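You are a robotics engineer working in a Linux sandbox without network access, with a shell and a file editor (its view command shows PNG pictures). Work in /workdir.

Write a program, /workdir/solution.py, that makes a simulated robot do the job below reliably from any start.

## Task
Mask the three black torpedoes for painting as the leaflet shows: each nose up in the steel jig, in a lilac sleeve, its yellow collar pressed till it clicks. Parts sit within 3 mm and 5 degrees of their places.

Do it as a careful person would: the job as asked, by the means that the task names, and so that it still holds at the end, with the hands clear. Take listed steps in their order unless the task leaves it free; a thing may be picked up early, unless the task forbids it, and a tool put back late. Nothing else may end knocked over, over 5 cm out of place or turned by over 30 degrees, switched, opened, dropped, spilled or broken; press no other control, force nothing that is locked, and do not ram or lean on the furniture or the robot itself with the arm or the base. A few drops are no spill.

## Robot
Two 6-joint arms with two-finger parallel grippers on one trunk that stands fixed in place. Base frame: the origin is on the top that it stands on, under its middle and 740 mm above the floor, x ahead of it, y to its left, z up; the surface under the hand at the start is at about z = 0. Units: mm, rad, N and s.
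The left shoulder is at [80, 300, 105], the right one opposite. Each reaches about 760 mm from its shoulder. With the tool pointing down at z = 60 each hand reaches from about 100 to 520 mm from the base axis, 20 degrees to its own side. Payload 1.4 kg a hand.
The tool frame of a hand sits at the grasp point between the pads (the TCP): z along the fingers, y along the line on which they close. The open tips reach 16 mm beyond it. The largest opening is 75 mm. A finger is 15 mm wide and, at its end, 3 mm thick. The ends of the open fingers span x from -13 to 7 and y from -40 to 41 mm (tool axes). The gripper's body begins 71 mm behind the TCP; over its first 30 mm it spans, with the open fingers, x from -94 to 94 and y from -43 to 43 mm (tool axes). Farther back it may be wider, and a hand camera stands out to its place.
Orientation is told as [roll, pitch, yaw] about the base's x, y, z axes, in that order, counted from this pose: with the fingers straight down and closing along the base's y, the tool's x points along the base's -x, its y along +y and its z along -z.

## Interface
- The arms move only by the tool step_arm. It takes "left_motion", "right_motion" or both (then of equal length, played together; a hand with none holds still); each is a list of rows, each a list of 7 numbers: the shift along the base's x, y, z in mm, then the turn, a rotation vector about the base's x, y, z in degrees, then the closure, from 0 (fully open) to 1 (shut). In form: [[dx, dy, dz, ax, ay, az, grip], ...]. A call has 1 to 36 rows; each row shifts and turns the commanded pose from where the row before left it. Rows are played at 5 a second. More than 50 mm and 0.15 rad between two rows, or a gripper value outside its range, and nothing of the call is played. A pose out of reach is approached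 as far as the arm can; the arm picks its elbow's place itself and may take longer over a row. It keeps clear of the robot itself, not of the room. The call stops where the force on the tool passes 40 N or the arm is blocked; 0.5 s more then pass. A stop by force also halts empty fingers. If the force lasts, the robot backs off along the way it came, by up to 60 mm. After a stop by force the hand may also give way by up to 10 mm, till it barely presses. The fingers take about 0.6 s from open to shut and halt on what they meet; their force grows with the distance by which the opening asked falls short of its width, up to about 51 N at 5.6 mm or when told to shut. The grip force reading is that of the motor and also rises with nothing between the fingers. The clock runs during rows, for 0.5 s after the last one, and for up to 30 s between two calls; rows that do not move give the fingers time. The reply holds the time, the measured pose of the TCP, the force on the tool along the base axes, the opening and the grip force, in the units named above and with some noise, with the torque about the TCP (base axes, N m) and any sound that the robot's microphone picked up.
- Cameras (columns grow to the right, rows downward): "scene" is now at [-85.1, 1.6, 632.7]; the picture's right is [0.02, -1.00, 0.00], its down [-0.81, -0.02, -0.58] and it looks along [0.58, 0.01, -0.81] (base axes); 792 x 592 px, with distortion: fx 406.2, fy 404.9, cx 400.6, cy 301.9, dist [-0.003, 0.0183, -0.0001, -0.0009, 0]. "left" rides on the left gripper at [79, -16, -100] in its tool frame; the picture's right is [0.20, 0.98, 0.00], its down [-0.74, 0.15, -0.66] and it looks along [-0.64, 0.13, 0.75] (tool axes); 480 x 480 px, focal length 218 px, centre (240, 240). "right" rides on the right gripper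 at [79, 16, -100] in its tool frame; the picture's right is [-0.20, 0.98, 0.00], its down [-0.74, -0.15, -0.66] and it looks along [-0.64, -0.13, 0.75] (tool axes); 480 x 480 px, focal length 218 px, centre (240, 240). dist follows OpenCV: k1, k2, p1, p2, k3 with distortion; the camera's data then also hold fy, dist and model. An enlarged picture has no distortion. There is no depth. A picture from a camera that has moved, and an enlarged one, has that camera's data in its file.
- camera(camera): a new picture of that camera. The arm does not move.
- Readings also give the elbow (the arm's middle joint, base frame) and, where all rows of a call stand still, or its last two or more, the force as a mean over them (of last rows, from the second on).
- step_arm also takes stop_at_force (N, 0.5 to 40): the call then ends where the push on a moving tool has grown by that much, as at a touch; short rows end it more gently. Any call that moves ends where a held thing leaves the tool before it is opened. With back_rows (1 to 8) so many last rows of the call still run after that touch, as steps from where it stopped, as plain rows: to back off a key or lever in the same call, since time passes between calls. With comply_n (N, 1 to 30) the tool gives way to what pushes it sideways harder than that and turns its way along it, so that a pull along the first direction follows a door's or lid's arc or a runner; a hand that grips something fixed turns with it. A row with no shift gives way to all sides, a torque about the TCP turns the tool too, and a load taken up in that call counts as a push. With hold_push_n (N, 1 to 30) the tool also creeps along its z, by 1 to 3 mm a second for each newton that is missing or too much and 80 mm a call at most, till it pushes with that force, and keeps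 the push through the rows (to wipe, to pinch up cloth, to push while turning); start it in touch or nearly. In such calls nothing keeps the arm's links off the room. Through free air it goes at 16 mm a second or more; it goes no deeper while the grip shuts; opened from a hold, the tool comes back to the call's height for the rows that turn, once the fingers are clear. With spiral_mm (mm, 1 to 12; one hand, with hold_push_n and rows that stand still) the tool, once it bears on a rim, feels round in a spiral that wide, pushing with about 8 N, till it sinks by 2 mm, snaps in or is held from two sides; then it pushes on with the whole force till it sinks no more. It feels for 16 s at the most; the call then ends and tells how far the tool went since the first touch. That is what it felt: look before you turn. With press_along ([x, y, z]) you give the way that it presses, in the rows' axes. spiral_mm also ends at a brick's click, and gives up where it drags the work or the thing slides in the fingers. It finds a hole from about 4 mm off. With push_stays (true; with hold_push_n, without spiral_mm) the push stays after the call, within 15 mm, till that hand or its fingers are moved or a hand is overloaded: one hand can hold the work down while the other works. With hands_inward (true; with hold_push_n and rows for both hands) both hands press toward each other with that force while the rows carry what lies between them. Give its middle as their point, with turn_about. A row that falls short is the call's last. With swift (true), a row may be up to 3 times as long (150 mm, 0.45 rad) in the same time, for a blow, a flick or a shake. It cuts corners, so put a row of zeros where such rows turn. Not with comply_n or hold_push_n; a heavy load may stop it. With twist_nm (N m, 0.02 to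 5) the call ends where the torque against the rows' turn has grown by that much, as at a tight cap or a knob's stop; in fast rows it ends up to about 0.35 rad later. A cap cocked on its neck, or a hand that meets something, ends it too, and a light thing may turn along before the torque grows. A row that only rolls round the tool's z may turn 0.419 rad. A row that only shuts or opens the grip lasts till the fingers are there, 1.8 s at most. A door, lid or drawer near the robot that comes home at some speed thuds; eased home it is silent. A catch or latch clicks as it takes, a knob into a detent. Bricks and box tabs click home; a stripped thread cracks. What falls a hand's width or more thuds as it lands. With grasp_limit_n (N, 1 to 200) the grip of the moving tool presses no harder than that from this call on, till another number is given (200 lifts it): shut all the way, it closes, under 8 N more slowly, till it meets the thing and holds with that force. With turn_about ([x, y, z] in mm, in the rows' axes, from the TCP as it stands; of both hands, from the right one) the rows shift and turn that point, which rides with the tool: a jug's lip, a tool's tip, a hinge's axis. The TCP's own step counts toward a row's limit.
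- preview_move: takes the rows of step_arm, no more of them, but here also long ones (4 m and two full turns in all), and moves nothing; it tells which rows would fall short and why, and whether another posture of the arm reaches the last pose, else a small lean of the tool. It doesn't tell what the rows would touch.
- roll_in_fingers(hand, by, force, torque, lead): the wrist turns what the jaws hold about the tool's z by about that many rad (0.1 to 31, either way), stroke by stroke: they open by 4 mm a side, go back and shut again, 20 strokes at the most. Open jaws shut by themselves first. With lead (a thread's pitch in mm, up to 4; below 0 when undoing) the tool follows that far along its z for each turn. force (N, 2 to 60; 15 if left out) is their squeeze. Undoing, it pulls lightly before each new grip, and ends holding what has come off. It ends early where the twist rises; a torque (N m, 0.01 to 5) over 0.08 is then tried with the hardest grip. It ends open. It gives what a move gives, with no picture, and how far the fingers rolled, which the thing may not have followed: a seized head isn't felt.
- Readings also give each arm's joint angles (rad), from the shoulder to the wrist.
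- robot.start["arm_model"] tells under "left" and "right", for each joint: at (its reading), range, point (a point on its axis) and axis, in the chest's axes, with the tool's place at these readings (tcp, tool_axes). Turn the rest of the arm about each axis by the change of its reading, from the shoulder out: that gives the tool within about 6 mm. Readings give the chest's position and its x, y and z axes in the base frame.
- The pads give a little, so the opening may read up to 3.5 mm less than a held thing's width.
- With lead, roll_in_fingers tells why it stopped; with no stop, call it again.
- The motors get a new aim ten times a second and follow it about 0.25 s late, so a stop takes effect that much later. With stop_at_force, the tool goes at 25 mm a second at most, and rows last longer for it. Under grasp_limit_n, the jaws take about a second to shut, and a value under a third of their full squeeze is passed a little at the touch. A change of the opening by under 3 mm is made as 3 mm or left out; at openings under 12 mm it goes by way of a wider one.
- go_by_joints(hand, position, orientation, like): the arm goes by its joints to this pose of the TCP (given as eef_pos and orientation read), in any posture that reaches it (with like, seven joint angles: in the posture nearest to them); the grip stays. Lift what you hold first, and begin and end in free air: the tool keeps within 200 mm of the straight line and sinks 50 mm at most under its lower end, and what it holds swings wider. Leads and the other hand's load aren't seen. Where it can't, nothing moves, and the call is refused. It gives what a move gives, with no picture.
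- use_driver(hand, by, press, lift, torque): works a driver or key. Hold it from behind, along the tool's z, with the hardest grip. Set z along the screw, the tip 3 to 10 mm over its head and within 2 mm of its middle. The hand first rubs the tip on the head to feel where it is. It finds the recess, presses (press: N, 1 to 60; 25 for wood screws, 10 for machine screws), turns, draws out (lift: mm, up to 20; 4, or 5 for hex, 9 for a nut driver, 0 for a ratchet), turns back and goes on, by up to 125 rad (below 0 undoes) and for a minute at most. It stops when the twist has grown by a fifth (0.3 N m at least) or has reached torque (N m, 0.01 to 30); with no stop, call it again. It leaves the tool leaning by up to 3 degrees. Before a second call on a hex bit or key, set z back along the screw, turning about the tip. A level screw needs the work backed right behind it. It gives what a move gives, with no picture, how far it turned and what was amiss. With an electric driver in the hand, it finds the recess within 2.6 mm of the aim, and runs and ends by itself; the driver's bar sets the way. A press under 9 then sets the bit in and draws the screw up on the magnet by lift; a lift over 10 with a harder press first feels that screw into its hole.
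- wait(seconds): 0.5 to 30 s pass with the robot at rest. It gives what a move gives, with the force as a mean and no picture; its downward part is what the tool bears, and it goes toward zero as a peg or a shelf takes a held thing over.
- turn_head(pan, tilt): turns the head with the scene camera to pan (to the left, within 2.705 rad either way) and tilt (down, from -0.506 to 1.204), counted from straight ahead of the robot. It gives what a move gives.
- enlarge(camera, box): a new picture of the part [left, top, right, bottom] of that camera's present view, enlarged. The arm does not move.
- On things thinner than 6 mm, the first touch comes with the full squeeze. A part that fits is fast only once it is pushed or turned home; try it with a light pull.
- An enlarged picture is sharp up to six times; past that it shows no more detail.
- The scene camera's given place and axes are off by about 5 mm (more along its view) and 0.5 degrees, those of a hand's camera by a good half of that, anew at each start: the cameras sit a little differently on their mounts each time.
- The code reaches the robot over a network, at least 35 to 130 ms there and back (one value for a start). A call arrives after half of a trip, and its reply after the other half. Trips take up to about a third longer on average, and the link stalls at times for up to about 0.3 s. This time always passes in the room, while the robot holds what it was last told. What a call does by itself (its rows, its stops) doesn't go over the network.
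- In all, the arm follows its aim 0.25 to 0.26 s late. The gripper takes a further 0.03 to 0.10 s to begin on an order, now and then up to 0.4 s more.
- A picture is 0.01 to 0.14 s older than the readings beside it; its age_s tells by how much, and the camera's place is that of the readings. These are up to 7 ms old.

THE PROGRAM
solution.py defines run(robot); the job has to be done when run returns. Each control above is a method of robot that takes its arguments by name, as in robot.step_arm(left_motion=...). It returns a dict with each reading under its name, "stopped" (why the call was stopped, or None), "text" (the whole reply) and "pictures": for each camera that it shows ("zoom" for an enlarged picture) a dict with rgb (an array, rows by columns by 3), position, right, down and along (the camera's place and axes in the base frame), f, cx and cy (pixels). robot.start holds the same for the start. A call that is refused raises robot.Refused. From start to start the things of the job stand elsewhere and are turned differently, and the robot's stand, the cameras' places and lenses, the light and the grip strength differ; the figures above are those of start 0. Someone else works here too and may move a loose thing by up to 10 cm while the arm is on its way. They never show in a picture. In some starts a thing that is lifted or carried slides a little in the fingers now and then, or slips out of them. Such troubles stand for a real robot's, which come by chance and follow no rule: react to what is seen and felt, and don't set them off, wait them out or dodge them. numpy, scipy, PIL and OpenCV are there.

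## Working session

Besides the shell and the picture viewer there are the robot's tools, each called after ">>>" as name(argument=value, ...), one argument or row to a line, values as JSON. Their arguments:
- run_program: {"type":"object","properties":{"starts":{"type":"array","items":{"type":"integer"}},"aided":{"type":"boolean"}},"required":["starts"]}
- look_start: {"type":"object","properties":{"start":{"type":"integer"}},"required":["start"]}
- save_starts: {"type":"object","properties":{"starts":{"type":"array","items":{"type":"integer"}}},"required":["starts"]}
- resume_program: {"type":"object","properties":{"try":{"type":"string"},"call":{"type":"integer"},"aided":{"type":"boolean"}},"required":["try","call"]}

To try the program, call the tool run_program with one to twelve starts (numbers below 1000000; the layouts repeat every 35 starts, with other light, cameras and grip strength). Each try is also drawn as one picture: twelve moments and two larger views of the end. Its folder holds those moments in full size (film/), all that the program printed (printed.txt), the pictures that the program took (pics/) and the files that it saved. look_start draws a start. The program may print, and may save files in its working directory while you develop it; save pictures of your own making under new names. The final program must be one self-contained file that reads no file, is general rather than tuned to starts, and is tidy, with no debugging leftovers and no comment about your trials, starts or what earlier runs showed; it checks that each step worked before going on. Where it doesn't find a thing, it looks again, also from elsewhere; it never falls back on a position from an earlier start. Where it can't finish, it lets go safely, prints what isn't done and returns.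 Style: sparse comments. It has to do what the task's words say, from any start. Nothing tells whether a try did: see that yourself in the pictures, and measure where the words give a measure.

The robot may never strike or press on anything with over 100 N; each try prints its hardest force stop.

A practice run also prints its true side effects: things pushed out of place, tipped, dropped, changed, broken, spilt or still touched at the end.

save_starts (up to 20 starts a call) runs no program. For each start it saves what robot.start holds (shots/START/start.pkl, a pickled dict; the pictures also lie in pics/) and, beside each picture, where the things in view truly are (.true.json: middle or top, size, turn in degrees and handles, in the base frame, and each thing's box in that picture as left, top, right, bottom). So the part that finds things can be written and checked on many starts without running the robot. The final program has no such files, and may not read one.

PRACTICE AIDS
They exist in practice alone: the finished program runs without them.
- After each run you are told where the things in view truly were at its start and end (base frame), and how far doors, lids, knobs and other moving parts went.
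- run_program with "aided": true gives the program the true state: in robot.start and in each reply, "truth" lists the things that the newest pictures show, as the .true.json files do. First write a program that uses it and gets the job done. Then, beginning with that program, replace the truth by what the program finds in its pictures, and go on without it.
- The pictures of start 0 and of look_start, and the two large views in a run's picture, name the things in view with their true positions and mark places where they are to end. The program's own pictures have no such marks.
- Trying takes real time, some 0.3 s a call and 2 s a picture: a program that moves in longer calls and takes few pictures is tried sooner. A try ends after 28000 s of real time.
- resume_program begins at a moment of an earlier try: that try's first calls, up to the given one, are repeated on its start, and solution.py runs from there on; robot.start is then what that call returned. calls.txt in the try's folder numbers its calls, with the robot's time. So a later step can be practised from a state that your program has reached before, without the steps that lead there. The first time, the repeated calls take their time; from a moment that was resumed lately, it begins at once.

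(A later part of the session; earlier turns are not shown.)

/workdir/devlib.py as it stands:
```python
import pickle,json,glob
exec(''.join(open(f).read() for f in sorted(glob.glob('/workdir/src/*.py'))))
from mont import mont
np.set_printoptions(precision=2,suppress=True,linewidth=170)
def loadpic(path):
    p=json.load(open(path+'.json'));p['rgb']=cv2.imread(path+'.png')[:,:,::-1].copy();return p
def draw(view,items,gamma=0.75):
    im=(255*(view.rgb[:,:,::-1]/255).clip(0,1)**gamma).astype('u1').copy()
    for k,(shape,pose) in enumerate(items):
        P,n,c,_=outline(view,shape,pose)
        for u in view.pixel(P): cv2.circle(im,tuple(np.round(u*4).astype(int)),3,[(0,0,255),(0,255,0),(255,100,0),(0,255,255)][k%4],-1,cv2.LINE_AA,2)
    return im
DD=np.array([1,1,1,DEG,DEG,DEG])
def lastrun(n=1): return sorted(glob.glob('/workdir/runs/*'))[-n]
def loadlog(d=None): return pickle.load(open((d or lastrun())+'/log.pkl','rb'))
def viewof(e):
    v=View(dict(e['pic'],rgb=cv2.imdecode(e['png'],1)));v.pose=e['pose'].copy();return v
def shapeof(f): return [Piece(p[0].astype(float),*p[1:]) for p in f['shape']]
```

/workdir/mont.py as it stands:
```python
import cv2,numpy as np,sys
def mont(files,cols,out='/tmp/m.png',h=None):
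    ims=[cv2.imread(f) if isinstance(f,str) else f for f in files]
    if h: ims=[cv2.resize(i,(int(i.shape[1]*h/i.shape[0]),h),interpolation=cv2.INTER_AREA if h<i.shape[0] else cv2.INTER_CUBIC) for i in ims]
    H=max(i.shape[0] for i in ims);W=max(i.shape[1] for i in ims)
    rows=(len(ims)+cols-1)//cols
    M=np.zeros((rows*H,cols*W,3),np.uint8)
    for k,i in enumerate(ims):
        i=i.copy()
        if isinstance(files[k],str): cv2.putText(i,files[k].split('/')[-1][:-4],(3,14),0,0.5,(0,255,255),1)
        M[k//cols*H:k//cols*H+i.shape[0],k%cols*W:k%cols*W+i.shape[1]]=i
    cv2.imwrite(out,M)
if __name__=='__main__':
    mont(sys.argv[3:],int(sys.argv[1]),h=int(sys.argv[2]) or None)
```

```bash
cd /workdir && cat src/e_arm.py src/f_paths.py
```

```text
# ---------------------------------------------------------------- arms

class Arm:
    """One arm, steered by where its fingers truly are rather than by where they are read."""

    OPENING = 75.0
    # How far a joint trails its command through friction.
    LAG = np.array([0.006, 0.014, 0.016, 0.015, 0.010, 0.010])
    # The errors of the readings (joint zeros, sag per N m, shift): usual value and likely spread.
    USUAL = np.r_[[0] * 6, np.array([0.03, 0.03, 0.7, 0.7]) * DEG, 0, 0, 0]
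    LIKELY = np.r_[np.array([0.6, 0.4, 0.4, 3, 3, 3, 0.05, 0.05, 0.4, 0.5]) * DEG, 15, 15, 6]

    def __init__(self, robot, side):
        self.robot, self.side = robot, side
        self.chain = Chain(robot.start["arm_model"][side], np.array(robot.start["chest position"]))
        self.take_in(robot.start)
        self.aim, self.closure = self.reading, 0.0
        self.bracket = inv(self.reading) @ View(robot.start["pictures"][side]).pose
        self.mount = self.bracket
        self.lens = robot.start["pictures"][side]
        self.errors, self.sightings = self.USUAL.copy(), []
        self.local = np.eye(4)
        self.lag = np.array([-self.LAG, self.LAG])

    def take_in(self, reply):
        axes = Rotation.from_euler("xyz", reply[self.side + "_orientation"]).as_matrix() @ DOWN
        self.reading = pose_of(reply[self.side + "_eef_pos"], axes)
        self.force = np.array(reply[self.side + "_ft_force"])
        self.gap = reply[self.side + "_finger_gap"]

    @property
    def q(self):
        return self.chain.inverse(self.reading)

    @property
    def pose(self):
        return self.local @ self.modelled(self.q, self.errors)

    def bend(self, q, errors):
        return errors[:6] + np.r_[0, errors[6:10], 0] * self.chain.weight(q)

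    def modelled(self, q, errors):
        return shifted(self.chain.forward(q + self.bend(q, errors)), errors[10:])

    def joints_for(self, pose):
        q = self.chain.inverse(shifted(inv(self.local) @ pose, -self.errors[10:]))
        return q - self.bend(q - self.bend(q, self.errors), self.errors)

    def learn(self, pose, spread):
        """Refits the arm's errors with one more sighting of the tool's true pose."""
        loose = spread_of(1.0, 0.3)
        weight = inv(np.linalg.cholesky(spread @ spread.T + loose @ loose.T))
        self.sightings.append((self.q, pose, weight))
        qs, poses, weights = map(np.array, zip(*self.sightings))

        def misfit(errors):
            off = weights @ difference(self.modelled(qs, errors), poses)[..., None]
            return np.r_[off.ravel(), (errors - self.USUAL) / self.LIKELY]

        self.errors = least_squares(misfit, self.errors, x_scale=self.LIKELY, loss="soft_l1",
                                    f_scale=2).x
        self.local = pose @ inv(self.modelled(self.q, self.errors))

    def look(self, points=None):
        """A picture from the hand's camera, enlarged around the points if there are any."""
        lens = View(self.lens)
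        lens.pose = self.pose @ self.mount
        view = View(snap(self.robot, self.side, lens, points))
        self.reading = view.pose @ inv(self.bracket)
        view.pose = self.pose @ self.mount
        return view

    def play(self, aims, **options):
        """Sends commanded poses as rows; returns what the robot said."""
        said = ""
        for first in range(0, len(aims), 36):
            batch = np.array([self.aim, *aims[first:first + 36]])
            rows = difference(batch[1:], batch[:-1]) / [1, 1, 1, DEG, DEG, DEG]
            rows = [row + [self.closure] for row in rows.tolist()]
            reply = self.robot.step_arm(**{self.side + "_motion": rows}, **options)
            self.take_in(reply)
            self.aim = batch[-1]
            said += reply["text"]
            if reply["stopped"]:
                self.aim = self.reading
                raise Trouble(f"the {self.side} arm stopped: {reply['stopped']}")
        return said

    def grip(self, gap, newtons=200):
        self.closure = float(1 - gap / self.OPENING)
        self.play([self.aim] * 3, grasp_limit_n=newtons)

    def follow(self, qs, rest=1, **options):
        """Moves through joint angles, a set a row, leading each joint by the lag that it will have."""
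        lead, aims = self.chain.inverse(self.aim) - self.q, []
        for q, step in zip(qs, np.diff([self.q, *qs], axis=0)):
            lead = np.clip(lead + 8 * step, *self.lag)
            aims.extend(between(aims[-1] if aims else self.aim, self.chain.forward(q + lead), 40))
        return self.play(aims + aims[-1:] * rest, **options)

    def slide(self, goal, step=6.0, rest=1):
        return self.follow(self.joints_for(between(self.pose, goal, step)), rest)

    def settle(self, goal, focus=None, within=(0.6, 1.5, 0.8), tries=6):
        """Works off the rest of the way, till the focus is within (sideways, height, degrees)."""
        focus = goal[:3, 3] if focus is None else focus
        scale = 1 / np.array([within[0], within[0], within[1], *[within[2] * DEG] * 2, 3 * DEG])
        target, stuck = self.joints_for(goal), np.zeros(6)
        for _ in range(tries):
            q = self.q
            effect = scale[:, None] * self.chain.jacobian(q + self.bend(q, self.errors), focus)
            wanted = effect @ (target - q)
            if norm(wanted) < 1.2:
                return True
            step = least_slip_step(effect, wanted)
            lead = np.where(step > 0, self.lag[1], self.lag[0])
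            lead = np.where(step == 0, 0.5 * (self.chain.inverse(self.aim) - q + self.lag.mean(0)), lead)
            stuck = np.where(stuck * step > 0, stuck, 0)
            self.play([self.chain.forward(q + step + lead + stuck)] * 2)
            gone = (self.q - q) * np.sign(step)
            moved = gone > 0.0012
            for j in np.flatnonzero(moved):
                seen = q[j] + step[j] + lead[j] + stuck[j] - self.q[j]
                self.lag[int(step[j] > 0), j] += 0.4 * np.clip(seen - lead[j], -0.008, 0.008)
            stuck = np.where(moved, 0, stuck + np.sign(step) * 0.2 * self.LAG)
        return False


def least_slip_step(effect, wanted):
    """The joint step for a small correction; a joint that starts to move does so with a jerk."""
    jerk = norm(effect, axis=0) * [0.0015, 0.0025, 0.0025, 0.001, 0.001, 0.0015]
    best, best_cost = None, np.inf
    for used in itertools.product((True, False), repeat=6):
        if any(used):
            step = np.linalg.lstsq(effect * used, wanted, rcond=None)[0] * used
            cost = np.sum((effect @ step - wanted) ** 2) + np.sum((jerk * used) ** 2)
            if cost < best_cost:
                best, best_cost = step, cost
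    return best


# ---------------------------------------------------------------- paths

# Balls (x, z, radius) that cover a finger, in the tool's frame.
FINGER_BALLS = np.array([(4, 12, 3), (-3, 12, 3), (3, 3, 4), (-11, 3, 4), (2, -10, 5), (-20, -10, 5),
                         (0, -24, 7), (-32, -24, 7), (-2, -39, 10), (-25, -40, 10), (-48, -41, 9),
                         (-6, -55, 13), (-35, -56, 13), (-62, -57, 11), (-85, -62, 11)], float)


def hand_balls(arm, gap, held=None):
    """Balls (x, y, z, radius) that cover the hand and a part in it, in the tool's frame."""
    balls = [(x, side * (gap / 2 + r), z, r) for x, z, r in FINGER_BALLS for side in (1, -1)]
    balls += [(x, y, -81, 20) for x in (-15, -44, -75) for y in (-28, 0, 28)]
    balls += [(-44, 0, -115, 36), (-44, 0, -160, 38)]
    balls += [(x, arm.bracket[1, 3], -109, r) for x, r in ((86, 20), (55, 10), (35, 10), (10, 12))]
    if held:
        heights = np.arange(6, held.kind.length, 12)[:, None]
        balls += [(*p, held.kind.radius + 1) for p in carry(held.pose, heights * Z)]
    return np.array(balls, float)


def arm_balls(arm, qs, hand):
    """Centres and radii of balls over the whole arm; the first six cover its base and upper arm."""
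    links, p = arm.chain.links(qs), arm.chain.points
    groups = [(links[0], [(*p[0] - 30 * Z, 55), (*p[1], 55)]),
              (links[1], [(*c, 42) for c in np.linspace(p[1], p[2], 5)[1:]]),
              (links[2], [(*c, 42) for c in np.linspace(p[2] + 60 * Z, p[3], 5)]),
              (links[3], [(*p[4] + 60 * Z, 40)]),
              (arm.local @ arm.modelled(qs, arm.errors), hand)]
    centres = [np.array(balls)[:, :3] @ motion[:, :3, :3].transpose(0, 2, 1) + motion[:, None, :3, 3]
               for motion, balls in groups]
    return np.hstack(centres), np.concatenate([np.array(balls)[:, 3] for _, balls in groups])


class Space:
    """The free room around one arm."""

    def __init__(self, arm, other, obstacles, gap, held=None):
        self.arm, self.hand = arm, hand_balls(arm, gap, held)
        self.boxes, self.rods = obstacles
        self.other = arm_balls(other, other.q[None], hand_balls(other, other.gap)[28:])

    def clearance(self, qs, floor=BOARD_Z):
        centres, radii = arm_balls(self.arm, qs, self.hand)
        moving = centres[:, 6:]
        gaps = [moving[..., 2] - floor]
        for pose, half in self.boxes:
            gaps.append(norm(np.maximum(abs(carry(inv(pose), moving)) - half, 0), axis=-1))
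        for (a, b), radius in self.rods:
            share = np.clip((moving - a) @ (b - a) / np.sum((b - a) ** 2), 0, 1)
            gaps.append(norm(moving - a - share[..., None] * (b - a), axis=-1) - radius)
        gaps.append((norm(moving[:, :, None] - self.other[0], axis=-1) - self.other[1]).min(-1) - 20)
        own = norm(centres[:, 12:, None] - centres[:, None, :6], axis=-1) - radii[:6] - radii[12:, None]
        return np.minimum((np.min(gaps, 0) - radii[6:]).min(1), own.min((1, 2)) - 5)

    def cost_of(self, poses, floor=BOARD_Z):
        """How awkward the straight way through some poses is; infinite where it cannot be gone."""
        way = np.vstack([poses[:1]] + [between(a, b, 15) for a, b in zip(poses, poses[1:])])
        qs = self.arm.joints_for(way)
        room = self.arm.chain.room(qs).min()
        if room < 0.06 or abs(np.diff(qs, axis=0)).max(initial=0) > 0.3:
            return np.inf
        free = self.clearance(qs, floor).min()
        if free < 3:
            return np.inf
        return (max(0, 25 - free) / 7) ** 2 + (max(0, 0.25 - room) / 0.12) ** 2 + np.max(qs[:, 4] ** 2)

    def leg(self, a, b):
        """Evenly spaced joint angles from a to b, their spacing in mm and their clearances."""
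        length = norm((b - a) * [480, 420, 450, 260, 190, 140])
        qs = np.linspace(a, b, 2 + int(length / 18))
        return qs, length / (len(qs) - 1), self.clearance(qs)

    def detours(self, q):
        """Joint angles with the hand higher up or farther in."""
        pose = self.arm.local @ self.arm.modelled(q, self.arm.errors)
        outward = turn(q[0] * Z) @ X
        found = [q]
        for up, back in itertools.product((0, 45, 100, 170, 240), (0, 90, -70)):
            tilts = turn(np.outer(np.arange(0, 50, 10) * DEG, np.cross(outward, Z)))
            qs = self.arm.joints_for(pose_of(pose[:3, 3] + up * Z - back * outward, tilts @ pose[:3, :3]))
            found += list(qs[self.arm.chain.room(qs) > 0.1][:1]) if up or back else []
        return found

    def route(self, goal):
        """Rows of joint angles that lead to a pose, slower where things are near."""
        first, last = self.detours(self.arm.q), self.detours(self.arm.joints_for(goal))
        least = min(6.0, self.clearance(np.array([first[0], last[0]])).min() - 1.5)

        def cost(a, b):
            _, spacing, free = self.leg(a, b)
            if free.min() < least:
                return np.inf
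            return spacing * np.sum(1 + (np.maximum(0, 40 - free[1:]) / 9) ** 2)

        out, home = [cost(first[0], q) for q in first], [cost(q, last[0]) for q in last]
        best, corners = np.inf, None
        for i, k in sorted(np.ndindex(len(first), len(last)), key=lambda ik: out[ik[0]] + home[ik[1]]):
            if out[i] + home[k] + 300 * norm((first[i] - last[k])[:3]) < best:
                total = out[i] + home[k] + cost(first[i], last[k])
                if total < best:
                    best, corners = total, [first[0], first[i], last[k], last[0]]
        if corners is None:
            raise Trouble(f"no free way for the {self.arm.side} arm")
        rows = []
        for a, b in zip(corners, corners[1:]):
            qs, spacing, free = self.leg(a, b)
            pace = np.clip(0.6 * np.minimum(free[1:], free[:-1]), 8, 40)
            pace[[0, -1]] = np.minimum(pace[[0, -1]], 14)
            times = np.r_[0, np.cumsum(spacing / pace)]
            ticks = np.linspace(0, times[-1], 1 + int(np.ceil(times[-1])))[1:]
            rows += [a + (b - a) * share for share in np.interp(ticks, times, np.linspace(0, 1, len(qs)))]
        return rows or last[:1]
```

```bash
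cd /workdir && cat src/g_job.py dev.py pics.py
```

```text
# ---------------------------------------------------------------- the job

Plan = namedtuple("Plan", "cost arm part index grasp standoff lift heading")
SQUEEZE = {"torpedo": 35, "sleeve": 6, "collar": 45}


def grasps(part):
    """Tool poses for taking a part, in the part's frame, each with a cost."""
    if part.kind is TORPEDO:
        holds = [(45, 110, 0), (50, 105, 0.2), (56, 96, 1.5), (62, 90, 3)]
    elif part.kind is SLEEVE:
        holds = [(45, 78, 0), (52, 78, 0.3), (35, 82, 0.5), (60, 78, 1.5)]
    else:
        holds = [(tilt, 18.5, abs(tilt - 24) / 8) for tilt in (24, 30, 36, 15, 42)]
    for tilt, height, cost in holds:
        yield tilt * DEG, height, cost


class Job:
    def __init__(self, robot):
        self.robot = robot
        self.arms = [Arm(robot, "left"), Arm(robot, "right")]
        self.bench = Bench(robot)

    def space(self, arm, gap=None, held=None, without=()):
        other = self.arms[arm is self.arms[0]]
        obstacles = ([], []) if self.bench.jig is None else self.bench.obstacles(without)
        return Space(arm, other, obstacles, arm.gap if gap is None else gap, held)

    def travel(self, arm, goal, held=None):
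        arm.follow(self.space(arm, held=held).route(goal), rest=2)

    def park(self, arm):
        heading = np.sign(arm.chain.base[1]) * 20 * DEG
        place = arm.chain.base * [1, 1, 0] + turn(heading * Z) @ [225, 0, 330]
        arm.local = np.eye(4)
        if norm(arm.pose[:3, 3] - place) > 30:
            self.travel(arm, pose_of(place, tool_axes(heading, 52 * DEG)))

    def rise(self, arm):
        """Straight up out of whatever the hand starts among; the wrist has to tilt for that."""
        start = arm.pose
        outward = turn(arm.q[0] * Z) @ X
        top = pose_of([*start[:2, 3], 320], turn(50 * DEG * np.cross(outward, Z)) @ start[:3, :3])
        way = between(start, top, 4)
        arm.follow(arm.joints_for(np.array([*way[:7], *way[8:-1:5], top])), rest=0)

    def find_fingers(self, arm):
        """Measures where the camera truly sits on the hand."""
        view = arm.look(carry(arm.pose, box((-40, 10), (-60, 60), (-30, 22))))
        found = fit(view, fingers(arm.gap), arm.pose, spread_of(4, 0))
        if found.match < 0.45:
            raise Trouble(f"the {arm.side} camera does not show the fingers")
        arm.mount = inv(found.pose) @ view.pose

    def sight_jig(self, arm):
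        """Measures the hand's true pose against the jig."""
        view = arm.look()
        spread = spread_of(3, 1) if arm.sightings else spread_of(10, 4)
        found = fit(view, JIG, self.bench.jig, spread, view.place)
        found = fit(view, JIG, found.pose, spread_of(3, 1), arm.pose[:3, 3])
        if found.match < 0.5 or found.seen < 0.25:
            return False
        arm.learn(self.bench.jig @ inv(found.pose) @ arm.pose, found.spread)
        return True

    def calibrate(self, arm):
        jig = self.bench.jig[:3, 3]
        ahead = heading_of(jig - arm.chain.base)
        spots = [(70, 265, 0, 38), (30, 190, 15, 42), (70, 150, -15, 30), (120, 265, 0, 38),
                 (80, 230, 20, 42), (80, 230, -20, 42), (160, 265, 0, 38), (130, 200, 0, 35)]
        for back, z, aside, tilt in spots:
            heading = ahead + aside * DEG
            goal = pose_of(jig + turn(heading * Z) @ [-back, 0, z - jig[2]], tool_axes(heading, tilt * DEG))
            if len(arm.sightings) < 3 and self.space(arm).cost_of([goal]) < 3:
                self.travel(arm, goal)
                self.sight_jig(arm)
        if not arm.sightings:
            raise Trouble(f"the {arm.side} camera does not show the jig")

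    def anchor(self, arm, part, shape):
        """Corrects the hand's pose by where its camera sees a part of known pose."""
        low, high = max(shape[0].spans[0][0], 0), min(shape[0].spans[-1][1], part.kind.length)
        view = arm.look(around(carry(part.pose, [low * Z, high * Z]), part.kind.radius + 14))
        found = fit(view, shape, part.pose, spread_of([3, 3, 2], 0.4), arm.pose[:3, 3])
        if found.match < 0.55:
            raise Trouble(f"the {part.kind.name} is not where it was")
        arm.local = part.pose @ inv(found.pose) @ arm.local

    def way_in(self, kind, index):
        """A part's pose where it starts to go on, and where it belongs."""
        if kind is TORPEDO:
            return self.bench.socket(index), self.bench.socket(index, SOCKET_FLOOR)
        torpedo = self.bench.stacks[index]["torpedo"].pose
        seat = SLEEVE_SEAT if kind is SLEEVE else COLLAR_SEAT
        return torpedo @ pose_of(TORPEDO.length * Z), torpedo @ pose_of(seat * Z)

    def plan_placing(self, arm, kind, index, tilt, height):
        """The cost and the heading of the best way to put a part on, held in that way."""
        mouth, seat = self.way_in(kind, index)
        space = self.space(arm, 2 * kind.radius + 18, without=self.bench.stacks[index].values())
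        ahead = heading_of(seat[:3, 3] - arm.chain.base)
        sight = heading_of(seat[:3, 3] - self.bench.lens.place)
        options = []
        for heading in ahead + np.arange(-36, 37, 12) * DEG:
            grasp = pose_of(height * Z, tool_axes(heading - heading_of(seat[:3, 0]), tilt))
            way = [shifted(mouth @ grasp, 22 * Z), seat @ grasp, retreat_from(seat @ grasp, kind)]
            blind = max(0, 32 - abs(heading - sight) / DEG) / 10
            options.append((space.cost_of(way) + blind ** 2, heading))
        return min(options)

    def plan(self, kind, indices):
        plans = []
        for arm in self.arms:
            index = max(indices, key=lambda k: norm(self.bench.socket(k)[:3, 3] - arm.chain.base))
            placings = {}
            for part in self.bench.loose:
                if part.kind is not kind:
                    continue
                space = self.space(arm, 2 * kind.radius + 22, without=[part])
                ahead = heading_of(part.middle - arm.chain.base)
                for tilt, height, cost in grasps(part):
                    if (tilt, height) not in placings:
                        placings[tilt, height] = self.plan_placing(arm, kind, index, tilt, height)
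                    placing, heading = placings[tilt, height]
                    if placing == np.inf:
                        continue
                    for aside in np.arange(-105, 106, 15) * DEG:
                        grasp = pose_of(height * Z, tool_axes(ahead + aside, tilt))
                        at = part.pose @ grasp
                        standoff = retreat_from(at, kind)
                        lift = shifted(at, (68 if kind is TORPEDO else 40) * Z)
                        total = cost + placing + 0.5 * aside ** 2 + space.cost_of([standoff, at, lift], -15)
                        plans.append(Plan(total, arm, part, index, grasp, standoff, lift, heading))
        plans = [plan for plan in plans if plan.cost < np.inf]
        if not plans:
            raise Trouble(f"no {kind.name} within reach")
        return min(plans, key=lambda plan: plan.cost)

    def pick(self, plan):
        """Takes the part and returns it in the tool's frame."""
        arm, part = plan.arm, plan.part
        width, at = 2 * part.kind.radius, part.pose @ plan.grasp
        arm.grip(width + 22)
        self.travel(arm, plan.standoff)
        self.anchor(arm, part, part.shape)
        arm.slide(plan.standoff)
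        near = shifted(at, 6 * Z) if part.kind is COLLAR else at
        arm.slide(near, 7)
        self.anchor(arm, part, part.shape)
        if part.kind is COLLAR:
            arm.settle(near, within=(1, 2, 1), tries=2)
            arm.slide(at, 2)
        arm.settle(at, within=(0.8, 0.8, 0.8))
        arm.grip(0, SQUEEZE[part.kind.name])
        if not -5 < arm.gap - width < 2:
            raise Trouble(f"the {part.kind.name} is not between the fingers")
        held = Part(part.kind, inv(arm.pose) @ part.pose)
        held.pose[1, 3] -= carry(held.pose, plan.grasp[2, 3] * Z)[1]
        self.bench.loose.remove(part)
        arm.slide(plan.lift, 6)
        return held

    def measure_held(self, arm, held, slack):
        """Finds the part in the fingers, by the hand's camera and then the scene camera."""
        kind = held.kind
        grip = inv(held.pose)[2, 3]
        top = kind.length + 1 if kind is COLLAR else grip - 18
        shape = section(kind.shape, -1, top)
        ends = carry(arm.pose @ held.pose, [0 * Z, top * Z])
        view = arm.look(around(ends, kind.radius + 12))
        spread = spread_of([3, 0.5, 3], [0.7, 3, 0.7], arm.pose[:3, :3])
        near = fit(view, shape, arm.pose @ held.pose, spread, arm.pose[:3, 3])
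        if near.match < 0.4:
            raise Trouble(f"the {kind.name} does not show in the fingers")
        view = self.bench.look(around(ends, kind.radius + 12))
        far = fit(view, shape, near.pose, near.spread, arm.pose[:3, 3], slack)
        held.pose = inv(arm.pose) @ (far if far.match > 0.4 else near).pose

    def place(self, plan, held):
        arm, kind, index = plan.arm, held.kind, plan.index
        mouth, seat = self.way_in(kind, index)

        def tool_for(pose):
            axis, now = pose[:3, 2], held.pose[:3, 2]
            axes = tool_axes(plan.heading, np.arccos(-now[2]))
            axes = turn_between(axes @ now, axis) @ axes
            return pose_of(pose[:3, 3] - axes @ held.pose[:3, 3], axes)

        def above(pose, by):
            return pose @ pose_of(by * Z)

        def locate():
            if kind is TORPEDO:
                self.sight_jig(arm)
            else:
                self.anchor(arm, self.bench.stacks[index]["torpedo"],
                            section(TORPEDO.shape, 136 if kind is COLLAR else 110, 200))
            self.measure_held(arm, held, 0.2)
            show('located',arm,held,mouth)

        self.travel(arm, tool_for(above(mouth, 20)), held)
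        for height in (12, 4):
            locate()
            goal = tool_for(above(mouth, height))
            arm.slide(goal, 3)
            arm.settle(goal, mouth[:3, 3], (0.4, 1.5, 0.6))
            show('settled',arm,held,mouth)
        locate()
        depth = (inv(seat) @ mouth)[2, 3]
        if kind is TORPEDO:
            arm.settle(tool_for(above(mouth, 2.5)), mouth[:3, 3], (0.35, 1, 0.7))
            show('settled',arm,held,mouth)
        for down in {"torpedo": (4, 12, 20, 28, 36, 44, 50), "sleeve": (15, 40, 80, 120, 130, 136, 140), "collar": (8, 16, 20, 24, 28, 32,36,40,45)}[kind.name]:
            said = arm.slide(tool_for(above(mouth, -down)), 3 if kind is not SLEEVE else 5)
            show('down %d'%down,arm,held,mouth)
            if 'click' in said: break
        dbg_pics(self,arm,mouth)
        arm.play([arm.reading] * 2)
        arm.grip(2 * kind.radius + 18, SQUEEZE[kind.name])
        show('open',arm,held,mouth)
        arm.slide(retreat_from(arm.pose, kind), 8)
        self.bench.stacks[index][kind.name] = Part(kind, seat)

    def work(self):
        for arm in self.arms:
            self.rise(arm)
        for arm in self.arms:
            self.park(arm)
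            self.find_fingers(arm)
        self.bench.face_the_jig()
        for _ in range(10):
            self.bench.survey()
            for kind in (TORPEDO, SLEEVE, COLLAR):
                indices = [k for k, stack in enumerate(self.bench.stacks) if kind.name not in stack]
                if indices:
                    break
            else:
                return
            plan = self.plan(kind, indices)
            if not plan.arm.sightings:
                self.calibrate(plan.arm)
                plan = self.plan(kind, indices)
            self.place(plan, self.pick(plan))
            self.park(plan.arm)


def retreat_from(pose, kind):
    """The pose from which the hand comes in to a standing part, and to which it leaves."""
    ahead = unit(np.cross(pose[:3, 1], Z))
    return shifted(pose, 48 * Z - 8 * ahead if kind is COLLAR else 25 * Z - 42 * ahead)


def run(robot):
    Job(robot).work()

# ---- dev hooks
import pickle,time,sys
np.set_printoptions(precision=1,suppress=True,linewidth=170,floatmode='fixed')
LOG=[];LAST={}
DD=np.array([1,1,1,DEG,DEG,DEG])
OUT=open('dev.txt','w')
def say(*a): print('[%d %.0fs]'%(LAST['spy'].n,LAST.get('t',0)),*a,file=OUT,flush=True)
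class Spy:
    def __init__(s,robot): s.r=robot;s.start=robot.start;s.Refused=robot.Refused;s.n=0;LAST['truth']=robot.start.get('truth');LAST['spy']=s
    def __getattr__(s,name):
        def call(**kw):
            r=getattr(s.r,name)(**kw);s.n+=1
            if 'truth' in r: LAST['truth']=r['truth']
            if 'time_s' in r: LAST['t']=r['time_s'];LAST['r']=r
            if name=='step_arm':
                extra=[l for l in r['text'].split('\n') if not l.startswith(('left_','right_','time_s','chest','head pan','left joints','right joints'))]
                extra=[l for l in extra if 'mean' not in l]
                if extra or r['stopped']: say('   !!',r['stopped'],extra)
            return r
        return call
def truth(word,near):
    T=[t for t in (LAST.get('truth') or []) if word in t['name']]
    if not T: return ''
    t=min(T,key=lambda t:norm(t['centre']-near));return 'TRUE %s t%s %s'%(np.array(t['centre']).astype(int),t['tilt'],t['foot_top_z'][0])
def show(tag,arm,held,mouth):
    P=arm.pose@held.pose;D=inv(mouth)@P;mid=carry(P,held.kind.length/2*Z)
    say('  ',tag,D[:3,3],'lean',D[:2,2]/DEG,'F',arm.force,'gap',arm.gap,truth(held.kind.name,mid))
def dbg_pics(job,arm,mouth):
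    arm.look();job.bench.look(around(mouth[:3,3],60))
_snap=snap
def snap(*a):
    p=_snap(*a);p['n']=LAST['spy'].n
    LOG.append(dict(n=p['n'],cam=a[1],png=cv2.imencode('.jpg',p['rgb'],[1,98,cv2.IMWRITE_JPEG_SAMPLING_FACTOR,cv2.IMWRITE_JPEG_SAMPLING_FACTOR_444])[1],pic={k:x for k,x in p.items() if k!='rgb'},pose=View(p).pose,fits=[],truth=LAST.get('truth'),tag=sys._getframe(2).f_code.co_name))
    return p
_vi=View.__init__
def vi(s,p,*a): _vi(s,p,*a);s.n=p.get('n')
View.__init__=vi
_fit=fit
def fit(view,shape,pose,spread,*a,**k):
    f=_fit(view,shape,pose,spread,*a,**k);who=sys._getframe(1).f_code.co_name
    for e in LOG[::-1]:
        if e['n']==view.n:
            e['pose']=view.pose.copy();e['fits'].append(dict(who=who,shape=[(p.points.astype('f4'),)+tuple(p[1:]) for p in shape],pose0=pose.copy(),spread=spread,a=a,k=k,pose=f.pose,match=f.match,seen=f.seen));break
    if who not in('settled_fit','check_jig','inspect'): say('     fit',who,'%.2f %.2f'%(f.match,f.seen),difference(f.pose,pose)/DD)
    return f
def hook(cls,name,after):
    old=getattr(cls,name)
    def new(s,*a,**k):
        t=time.process_time();r=old(s,*a,**k);after(s,r,time.process_time()-t,*a);return r
    setattr(cls,name,new)
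def _sv(b,r,t,*a):
    say('SURVEY %.1fs'%t,b.jig[:2,3],' '.join('%s%s%s'%(p.kind.name[0],'' if p.upright else '-lying',p.middle.round().astype(int)) for p in b.loose))
    say('   stacks',' | '.join(' '.join('%s %.1f'%(n[0],p.pose[2,3])+(str(p.pose[:2,2]/DEG) if n[0]=='t' else '') for n,p in s.items()) for s in b.stacks))
hook(Bench,'survey',_sv)
hook(Job,'plan',lambda j,p,t,*a:say('PLAN %.1fs cost %.1f'%(t,p.cost),p.arm.side,p.part.kind.name,p.part.middle,'socket',p.index,'tilt %.0f'%(np.arccos(-p.grasp[2,2])/DEG),'head %.0f -> %.0f'%(heading_of(np.cross(p.standoff[:3,1],Z))/DEG,p.heading/DEG)))
_run=run
def run(robot):
    t=time.time()
    try: _run(Spy(robot))
    finally:
        say('END real %.0fs cpu %.0fs'%(time.time()-t,time.process_time()));pickle.dump(LOG,open('log.pkl','wb'))
# pics.py RUNPREFIX cols height n1 n2 ...  (call numbers) -> /tmp/m.png with fits drawn
from devlib import *
import sys
d=glob.glob('/workdir/runs/'+sys.argv[1]+'*')[0];L=loadlog(d);ims=[]
for n in map(int,sys.argv[4:]):
    e=min(L,key=lambda e:abs(e['n']-n));im=draw(viewof(e),[(shapeof(f),f['pose']) for f in e['fits'][-4:]])
    cv2.putText(im,'%d %s '%(e['n'],e['tag'])+' '.join('%.2f'%f['match'] for f in e['fits'][-4:]),(3,20),0,0.65,(0,255,255),2);ims.append(im)
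mont(ims,int(sys.argv[2]),h=int(sys.argv[3]))
```

```bash
cd /workdir && cat devlib.py && cat runs/006_start2/dev.txt | cut -c1-200; ls runs/006_start2 runs/006_start2/film
```

```text
import pickle,json,glob
exec(''.join(open(f).read() for f in sorted(glob.glob('/workdir/src/*.py'))))
from mont import mont
np.set_printoptions(precision=2,suppress=True,linewidth=170)
def loadpic(path):
    p=json.load(open(path+'.json'));p['rgb']=cv2.imread(path+'.png')[:,:,::-1].copy();return p
def draw(view,items,gamma=0.75):
    im=(255*(view.rgb[:,:,::-1]/255).clip(0,1)**gamma).astype('u1').copy()
    for k,(shape,pose) in enumerate(items):
        P,n,c,_=outline(view,shape,pose)
        for u in view.pixel(P): cv2.circle(im,tuple(np.round(u*4).astype(int)),3,[(0,0,255),(0,255,0),(255,100,0),(0,255,255)][k%4],-1,cv2.LINE_AA,2)
    return im
DD=np.array([1,1,1,DEG,DEG,DEG])
def lastrun(n=1): return sorted(glob.glob('/workdir/runs/*'))[-n]
def loadlog(d=None): return pickle.load(open((d or lastrun())+'/log.pkl','rb'))
def viewof(e):
    v=View(dict(e['pic'],rgb=cv2.imdecode(e['png'],1)));v.pose=e['pose'].copy();return v
def shapeof(f): return [Piece(p[0].astype(float),*p[1:]) for p in f['shape']]
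[4 12s]      fit find_fingers 0.77 1.00 [-2.6 -0.6  1.2  0.0  0.0  0.0]
[6 15s]      fit find_fingers 0.78 1.00 [-0.7 -1.5  3.6  0.0  0.0  0.0]
[27 18s] SURVEY 3.2s [ 384.0 -120.2] t[404  69  94] t[369 124  94] t[334 179  94] s[ 432 -310   59] s[ 397 -365   59] s[ 362 -420   59] c[ 199 -222   16] c[ 222 -166   16] c[ 254 -357   16]
[27 18s]    stacks  |  | 
[27 18s] PLAN 0.9s cost 0.1 right torpedo [403.7  69.4  94.1] socket 2 tilt 45 head 62 -> 37
[29 28s]      fit sight_jig 0.94 0.95 [16.7 18.1 13.8 -0.6 -4.2  2.3]
[29 28s]      fit sight_jig 0.94 0.95 [ 0.0  0.0  0.0 -0.0 -0.0 -0.0]
[31 31s]      fit sight_jig 0.96 0.83 [-1.5 -2.3 -0.7  0.1  0.1 -0.4]
[31 31s]      fit sight_jig 0.97 0.83 [ 0.0 -0.0  0.0  0.0 -0.0  0.0]
[33 34s]      fit sight_jig 0.86 1.00 [-1.3  2.6 -0.0  0.1  0.0  0.2]
[33 34s]      fit sight_jig 0.87 1.00 [ 0.0 -0.0  0.0 -0.0 -0.0 -0.0]
[33 34s] PLAN 0.5s cost 0.1 right torpedo [403.7  69.4  94.1] socket 2 tilt 45 head 62 -> 37
[36 39s]      fit anchor 0.99 1.00 [ 0.8  1.6  0.0  0.3  0.1 -0.0]
[39 42s]      fit anchor 0.99 1.00 [-0.0 -0.2  0.5  0.0  0.0 -0.0]
[47 57s]      fit sight_jig 0.89 0.40 [-0.8 -4.4  0.8 -0.4  0.1 -0.4]
[47 57s]      fit sight_jig 0.89 0.40 [-0.1 -0.0  0.1  0.0  0.0 -0.0]
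[48 57s]      fit measure_held 0.84 0.91 [-4.5 -4.2 -8.5 -1.8  2.1  0.0]
[49 57s]      fit measure_held 0.86 1.00 [ 3.5  2.1 -4.1  1.3 -2.2  0.1]
[49 57s]    located [-2.2 -1.3  1.5] lean [0.4 0.5] F [3.4 3.4 2.4] gap 14.1 TRUE [385 -46 153] t0 69.0
[56 66s]    settled [-0.7 -1.1 10.6] lean [0.1 0.2] F [ 1.0  1.4 -0.2] gap 14.1 TRUE [385 -47 162] t0 78.0
[57 66s]      fit sight_jig 0.95 0.32 [ 0.8  0.7  0.5 -0.0 -0.2  0.1]
[57 66s]      fit sight_jig 0.95 0.32 [-0.2 -0.1  0.2 -0.0  0.0 -0.0]
[58 66s]      fit measure_held 0.97 1.00 [ 3.7  2.2  7.8  0.9 -1.4 -0.0]
[59 66s]      fit measure_held 0.87 1.00 [-3.4 -2.0  4.1 -0.9  1.6  0.1]
[59 66s]    located [-0.5 -1.4 21.9] lean [0.3 0.2] F [ 1.0  1.4 -0.2] gap 14.1 TRUE [385 -47 162] t0 78.0
[66 74s]    settled [-0.2  0.2  3.9] lean [ 0.4 -0.3] F [1.0 1.3 1.8] gap 14.1 TRUE [387 -46 144] t1 60.0
[67 74s]      fit sight_jig 0.86 0.43 [-0.9  0.7 -1.2  0.0  0.1  0.1]
[67 74s]      fit sight_jig 0.86 0.43 [ 0.1  0.0 -0.1  0.0 -0.0  0.0]
[68 74s]      fit measure_held 0.86 1.00 [ 2.0  1.2  3.6  0.8 -1.2 -0.0]
[69 74s]      fit measure_held 0.85 1.00 [-1.9 -1.1  2.1 -0.7  1.3  0.1]
[69 74s]    located [ 1.0 -0.0 10.7] lean [ 0.2 -0.3] F [1.0 1.3 1.8] gap 14.1 TRUE [387 -46 144] t1 60.0
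[75 81s]    settled [ 0.4 -0.2  2.5] lean [1.1 0.5] F [1.0 2.6 0.3] gap 14.1 TRUE [387 -44 135] t0 51.0
[76 82s]    down 4 [-0.7 -0.0 -3.3] lean [ 0.3 -0.0] F [3.0 1.7 1.9] gap 14.1 TRUE [386 -46 130] t1 45.0
[77 84s]    down 12 [ -0.4   0.0 -11.9] lean [ 0.1 -0.2] F [4.2 2.8 1.5] gap 14.1 TRUE [387 -47 121] t1 37.0
[78 85s]    down 20 [ -0.7  -0.1 -19.9] lean [ 0.1 -0.1] F [ 0.4 -0.7  1.6] gap 14.1 TRUE [386 -46 114] t1 30.0
[79 87s]    down 28 [  0.1  -0.1 -28.9] lean [ 0.1 -0.1] F [-0.7  0.0  1.9] gap 14.1 TRUE [387 -46 105] t1 21.0
[80 88s]    down 36 [ -0.1   0.0 -34.1] lean [ 0.1 -0.1] F [ 0.0 -0.9  5.3] gap 14.1 TRUE [387 -46 100] t1 16.0
[81 90s]    down 44 [  2.3   2.5 -34.5] lean [-0.6 -0.7] F [-2.6 -1.7  9.2] gap 14.1 TRUE [388 -45 100] t0 16.0
[82 92s]    down 50 [  4.2   4.4 -34.9] lean [-1.4 -1.3] F [-3.3 -2.4 10.0] gap 14.1 TRUE [388 -44 100] t1 16.0
[86 95s]    open [  5.4   4.4 -33.4] lean [-1.6 -1.5] F [ 0.8 -0.4  0.6] gap 32.9 TRUE [387 -45 100] t0 16.0
[96 103s] SURVEY 0.7s [ 384.0 -120.2] t[369 124  94] t[334 179  94] s[ 432 -310   59] s[ 397 -365   59] s[ 362 -420   59] c[ 222 -166   16] c[ 199 -222   16] c[ 254 -357   16]
[96 103s]    stacks  |  | t 20.0[-1.5  0.4]
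[96 103s] PLAN 0.6s cost 0.1 right torpedo [369.2 124.4  94.1] socket 1 tilt 45 head 69 -> 29
[99 112s]      fit anchor 0.99 1.00 [-1.7  2.9 -0.2  0.3  0.2  0.0]
[102 116s]      fit anchor 0.99 1.00 [-0.0  0.4  0.4  0.0 -0.1  0.0]
[112 135s]      fit sight_jig 0.86 0.71 [ 1.3 -3.2  1.6 -0.5 -0.2  0.1]
[112 135s]      fit sight_jig 0.87 0.71 [ 0.0  0.0  0.0  0.0 -0.0  0.0]
[113 135s]      fit measure_held 0.93 1.00 [-1.4 -1.6 -2.0 -0.1 -0.3 -0.0]
[114 135s]      fit measure_held 0.89 1.00 [-0.8 -0.3  0.9 -0.1  0.3  0.0]
[114 135s]    located [-4.1  3.4 16.9] lean [ 0.3 -1.1] F [2.7 0.6 1.7] gap 13.3 TRUE [ 382 -109  156] t1 72.0
[119 141s]    settled [ 0.1 -0.3 11.9] lean [ 0.3 -0.3] F [ 0.0  0.7 -0.9] gap 13.3 TRUE [ 386 -110  151] t1 67.0
[120 141s]      fit sight_jig 0.85 0.70 [ 0.2 -0.7 -0.2  0.1  0.1 -0.1]
[120 141s]      fit sight_jig 0.85 0.70 [ 0.0  0.0 -0.0  0.0 -0.0  0.0]
[121 141s]      fit measure_held 0.86 1.00 [ 2.9  1.0  3.0  0.5 -1.4 -0.0]
[122 141s]      fit measure_held 0.81 1.00 [-2.6 -1.0  2.6 -0.5  1.2  0.1]
[122 141s]    located [ 0.4  0.6 17.6] lean [-0.2 -0.2] F [ 0.0  0.7 -0.9] gap 13.3 TRUE [ 386 -110  151] t1 67.0
[124 145s]    settled [-0.0 -0.2  4.0] lean [-0.1  0.1] F [-1.2 -0.5 -1.1] gap 13.3 TRUE [ 387 -111  138] t0 54.0
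[125 145s]      fit sight_jig 0.83 0.77 [-0.5  0.7 -0.4 -0.1 -0.0  0.1]
[125 145s]      fit sight_jig 0.83 0.77 [ 0.0  0.0 -0.0 -0.0  0.0  0.0]
[126 145s]      fit measure_held 0.86 1.00 [ 1.5  0.6 -1.7  0.4 -1.0  0.0]
[127 145s]      fit measure_held 0.81 1.00 [-1.8 -0.7  1.7 -0.5  1.1  0.1]
[127 145s]    located [ 0.9 -1.1  4.4] lean [-0.1  0.1] F [-1.2 -0.5 -1.1] gap 13.3 TRUE [ 387 -111  138] t0 54.0
[133 151s]    settled [ 0.2 -0.9  0.2] lean [0.7 0.2] F [-1.7  0.1 -0.5] gap 13.3 TRUE [ 387 -110  134] t0 50.0
[134 153s]    down 4 [-0.1 -0.1 -3.6] lean [-0.0 -0.1] F [3.3 1.9 1.7] gap 13.3 TRUE [ 386 -111  129] t1 45.0
[135 154s]    down 12 [ -0.4  -0.0 -12.1] lean [-0.1 -0.2] F [ 0.4 -0.2  2.4] gap 13.3 TRUE [ 386 -111  121] t1 37.0
[136 155s]    down 20 [ -0.2   0.2 -19.7] lean [ 0.1 -0.1] F [0.3 0.0 2.6] gap 13.3 TRUE [ 387 -111  114] t1 30.0
[137 157s]    down 28 [ -0.6   0.4 -27.7] lean [ 0.1 -0.1] F [0.1 0.7 0.7] gap 13.3 TRUE [ 387 -111  106] t0 22.0
[138 158s]    down 36 [  1.4   0.9 -33.8] lean [-0.4 -0.3] F [-0.2 -1.0  4.9] gap 13.3 TRUE [ 387 -110  100] t0 16.0
[139 160s]    down 44 [  3.7   3.1 -34.2] lean [-1.3 -0.9] F [-2.0 -1.3  9.0] gap 13.3 TRUE [ 388 -110  100] t1 16.0
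[140 162s]    down 50 [  7.4   2.8 -34.5] lean [-2.0 -1.3] F [-4.3 -0.6  7.6] gap 13.3 TRUE [ 389 -109  100] t2 16.0
[144 165s]    open [  8.4   3.5 -33.4] lean [-2.2 -1.4] F [-1.0 -0.4  1.4] gap 32.6 TRUE [ 387 -110  100] t0 16.0
[154 173s] SURVEY 0.9s [ 384.1 -120.2] t[334 179  94] s[ 432 -310   59] s[ 397 -365   59] s[ 362 -420   59] c[ 199 -222   16] c[ 222 -166   16] c[ 254 -357   16]
[154 173s]    stacks  | t 20.0[-1.7  0.6] | t 20.0[-1.5  0.4]
[154 173s] PLAN 0.4s cost 0.0 right torpedo [334.4 179.3  94.1] socket 0 tilt 45 head 60 -> 20
[157 183s]      fit anchor 0.99 1.00 [-1.5  3.0  0.7  0.4  0.3  0.0]
[160 186s]      fit anchor 0.99 1.00 [ 1.7 -1.3 -0.2  0.0  0.0  0.0]
[168 204s]      fit sight_jig 0.79 0.78 [-0.5 -0.8  2.5 -0.6 -0.4  0.1]
[168 204s]      fit sight_jig 0.79 0.78 [-0.0 -0.0  0.1 -0.0  0.0 -0.0]
[169 204s]      fit measure_held 0.99 1.00 [-0.6 -0.4 -1.8  0.1 -0.4  0.0]
[170 204s]      fit measure_held 0.94 1.00 [-1.3 -0.3  1.3 -0.1  0.7  0.1]
[170 204s]    located [-0.4 -0.1 17.4] lean [ 0.6 -1.1] F [2.2 1.0 0.9] gap 14.1 TRUE [ 386 -177  157] t1 73.0
[176 211s]    settled [-0.1 -0.2 11.3] lean [ 0.3 -0.2] F [-1.5 -0.1 -0.6] gap 14.1 TRUE [ 386 -174  151] t0 67.0
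[177 211s]      fit sight_jig 0.74 0.79 [-0.0 -1.0 -0.9  0.1  0.2 -0.1]
[177 211s]      fit sight_jig 0.74 0.79 [ 0.0  0.0 -0.0  0.0 -0.0  0.0]
[178 211s]      fit measure_held 0.89 1.00 [ 1.0  0.1 -0.7  0.0 -0.4  0.0]
[179 211s]      fit measure_held 0.90 1.00 [-1.2 -0.3  1.2 -0.1  0.4  0.0]
[179 211s]    located [ 0.1  0.8 12.5] lean [0.2 0.0] F [-1.5 -0.1 -0.6] gap 14.1 TRUE [ 386 -174  151] t0 67.0
[184 218s]    settled [ 0.4 -0.2  4.5] lean [ 0.3 -0.1] F [-1.1  0.0 -2.1] gap 14.1 TRUE [ 387 -175  143] t0 59.0
[185 218s]      fit sight_jig 0.76 0.80 [ 0.4  0.1  0.6  0.1  0.1 -0.1]
[185 218s]      fit sight_jig 0.75 0.80 [-0.0 -0.0  0.0 -0.0  0.0  0.0]
[186 218s]      fit measure_held 0.84 1.00 [-1.7 -0.4 -7.9 -0.2  1.1 -0.0]
[187 218s]      fit measure_held 0.84 1.00 [ 1.6  0.3 -1.5  0.2 -0.9  0.1]
[187 218s]    located [ 0.2 -0.1 -5.5] lean [0.4 0.1] F [-1.1  0.0 -2.1] gap 14.1 TRUE [ 387 -175  143] t0 59.0
[193 224s]    settled [-0.9 -0.8  2.6] lean [-0.5 -0.6] F [-1.0  1.0 -1.5] gap 14.1 TRUE [ 384 -177  151] t2 67.0
[194 226s]    down 4 [ 1.2 -0.5 -5.1] lean [-0.0 -0.1] F [ 0.2 -0.5  1.9] gap 14.1 TRUE [ 388 -177  144] t1 59.0
[195 227s]    down 12 [ 4.4  0.4 -7.8] lean [-1.0 -0.5] F [1.8 1.0 2.9] gap 14.1 TRUE [ 390 -177  140] t2 56.0
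[196 229s]    down 20 [ 8.9  2.8 -8.8] lean [-1.8 -0.9] F [0.4 0.1 6.8] gap 14.1 TRUE [ 393 -176  140] t2 56.0
[197 231s]    down 28 [20.4  7.2 -9.1] lean [-4.0 -1.7] F [ 0.1 -0.8  7.4] gap 14.1 TRUE [ 400 -174  140] t1 56.0
[198 234s]    down 36 [24.8  9.6 -9.7] lean [-5.2 -2.3] F [ 0.0 -0.5  8.2] gap 14.1 TRUE [ 402 -173  140] t2 56.0
[199 237s]    down 44 [32.1 13.1 -9.9] lean [-6.8 -2.9] F [-0.3 -1.0  9.4] gap 14.1 TRUE [ 406 -171  140] t4 55.0
[200 241s]    down 50 [ 39.4  14.9 -10.3] lean [-8.2 -3.6] F [-0.8  0.1 10.5] gap 14.1 TRUE [ 409 -170  139] t6 55.0
[202 241s] END real 287s cpu 14s
runs/006_start2:
calls.txt
dev.txt
film
film.png
log.pkl
pics
printed.txt
solution.py

runs/006_start2/film:
00_0s.png
01_16s.png
02_33s.png
03_52s.png
04_68s.png
05_85s.png
06_103s.png
07_125s.png
08_151s.png
09_183s.png
10_215s.png
11_242s.png
```

```bash
cd /workdir && python3 pics.py 006 3 480 48 58 186 49 59 187
```

```text
(no output)
```

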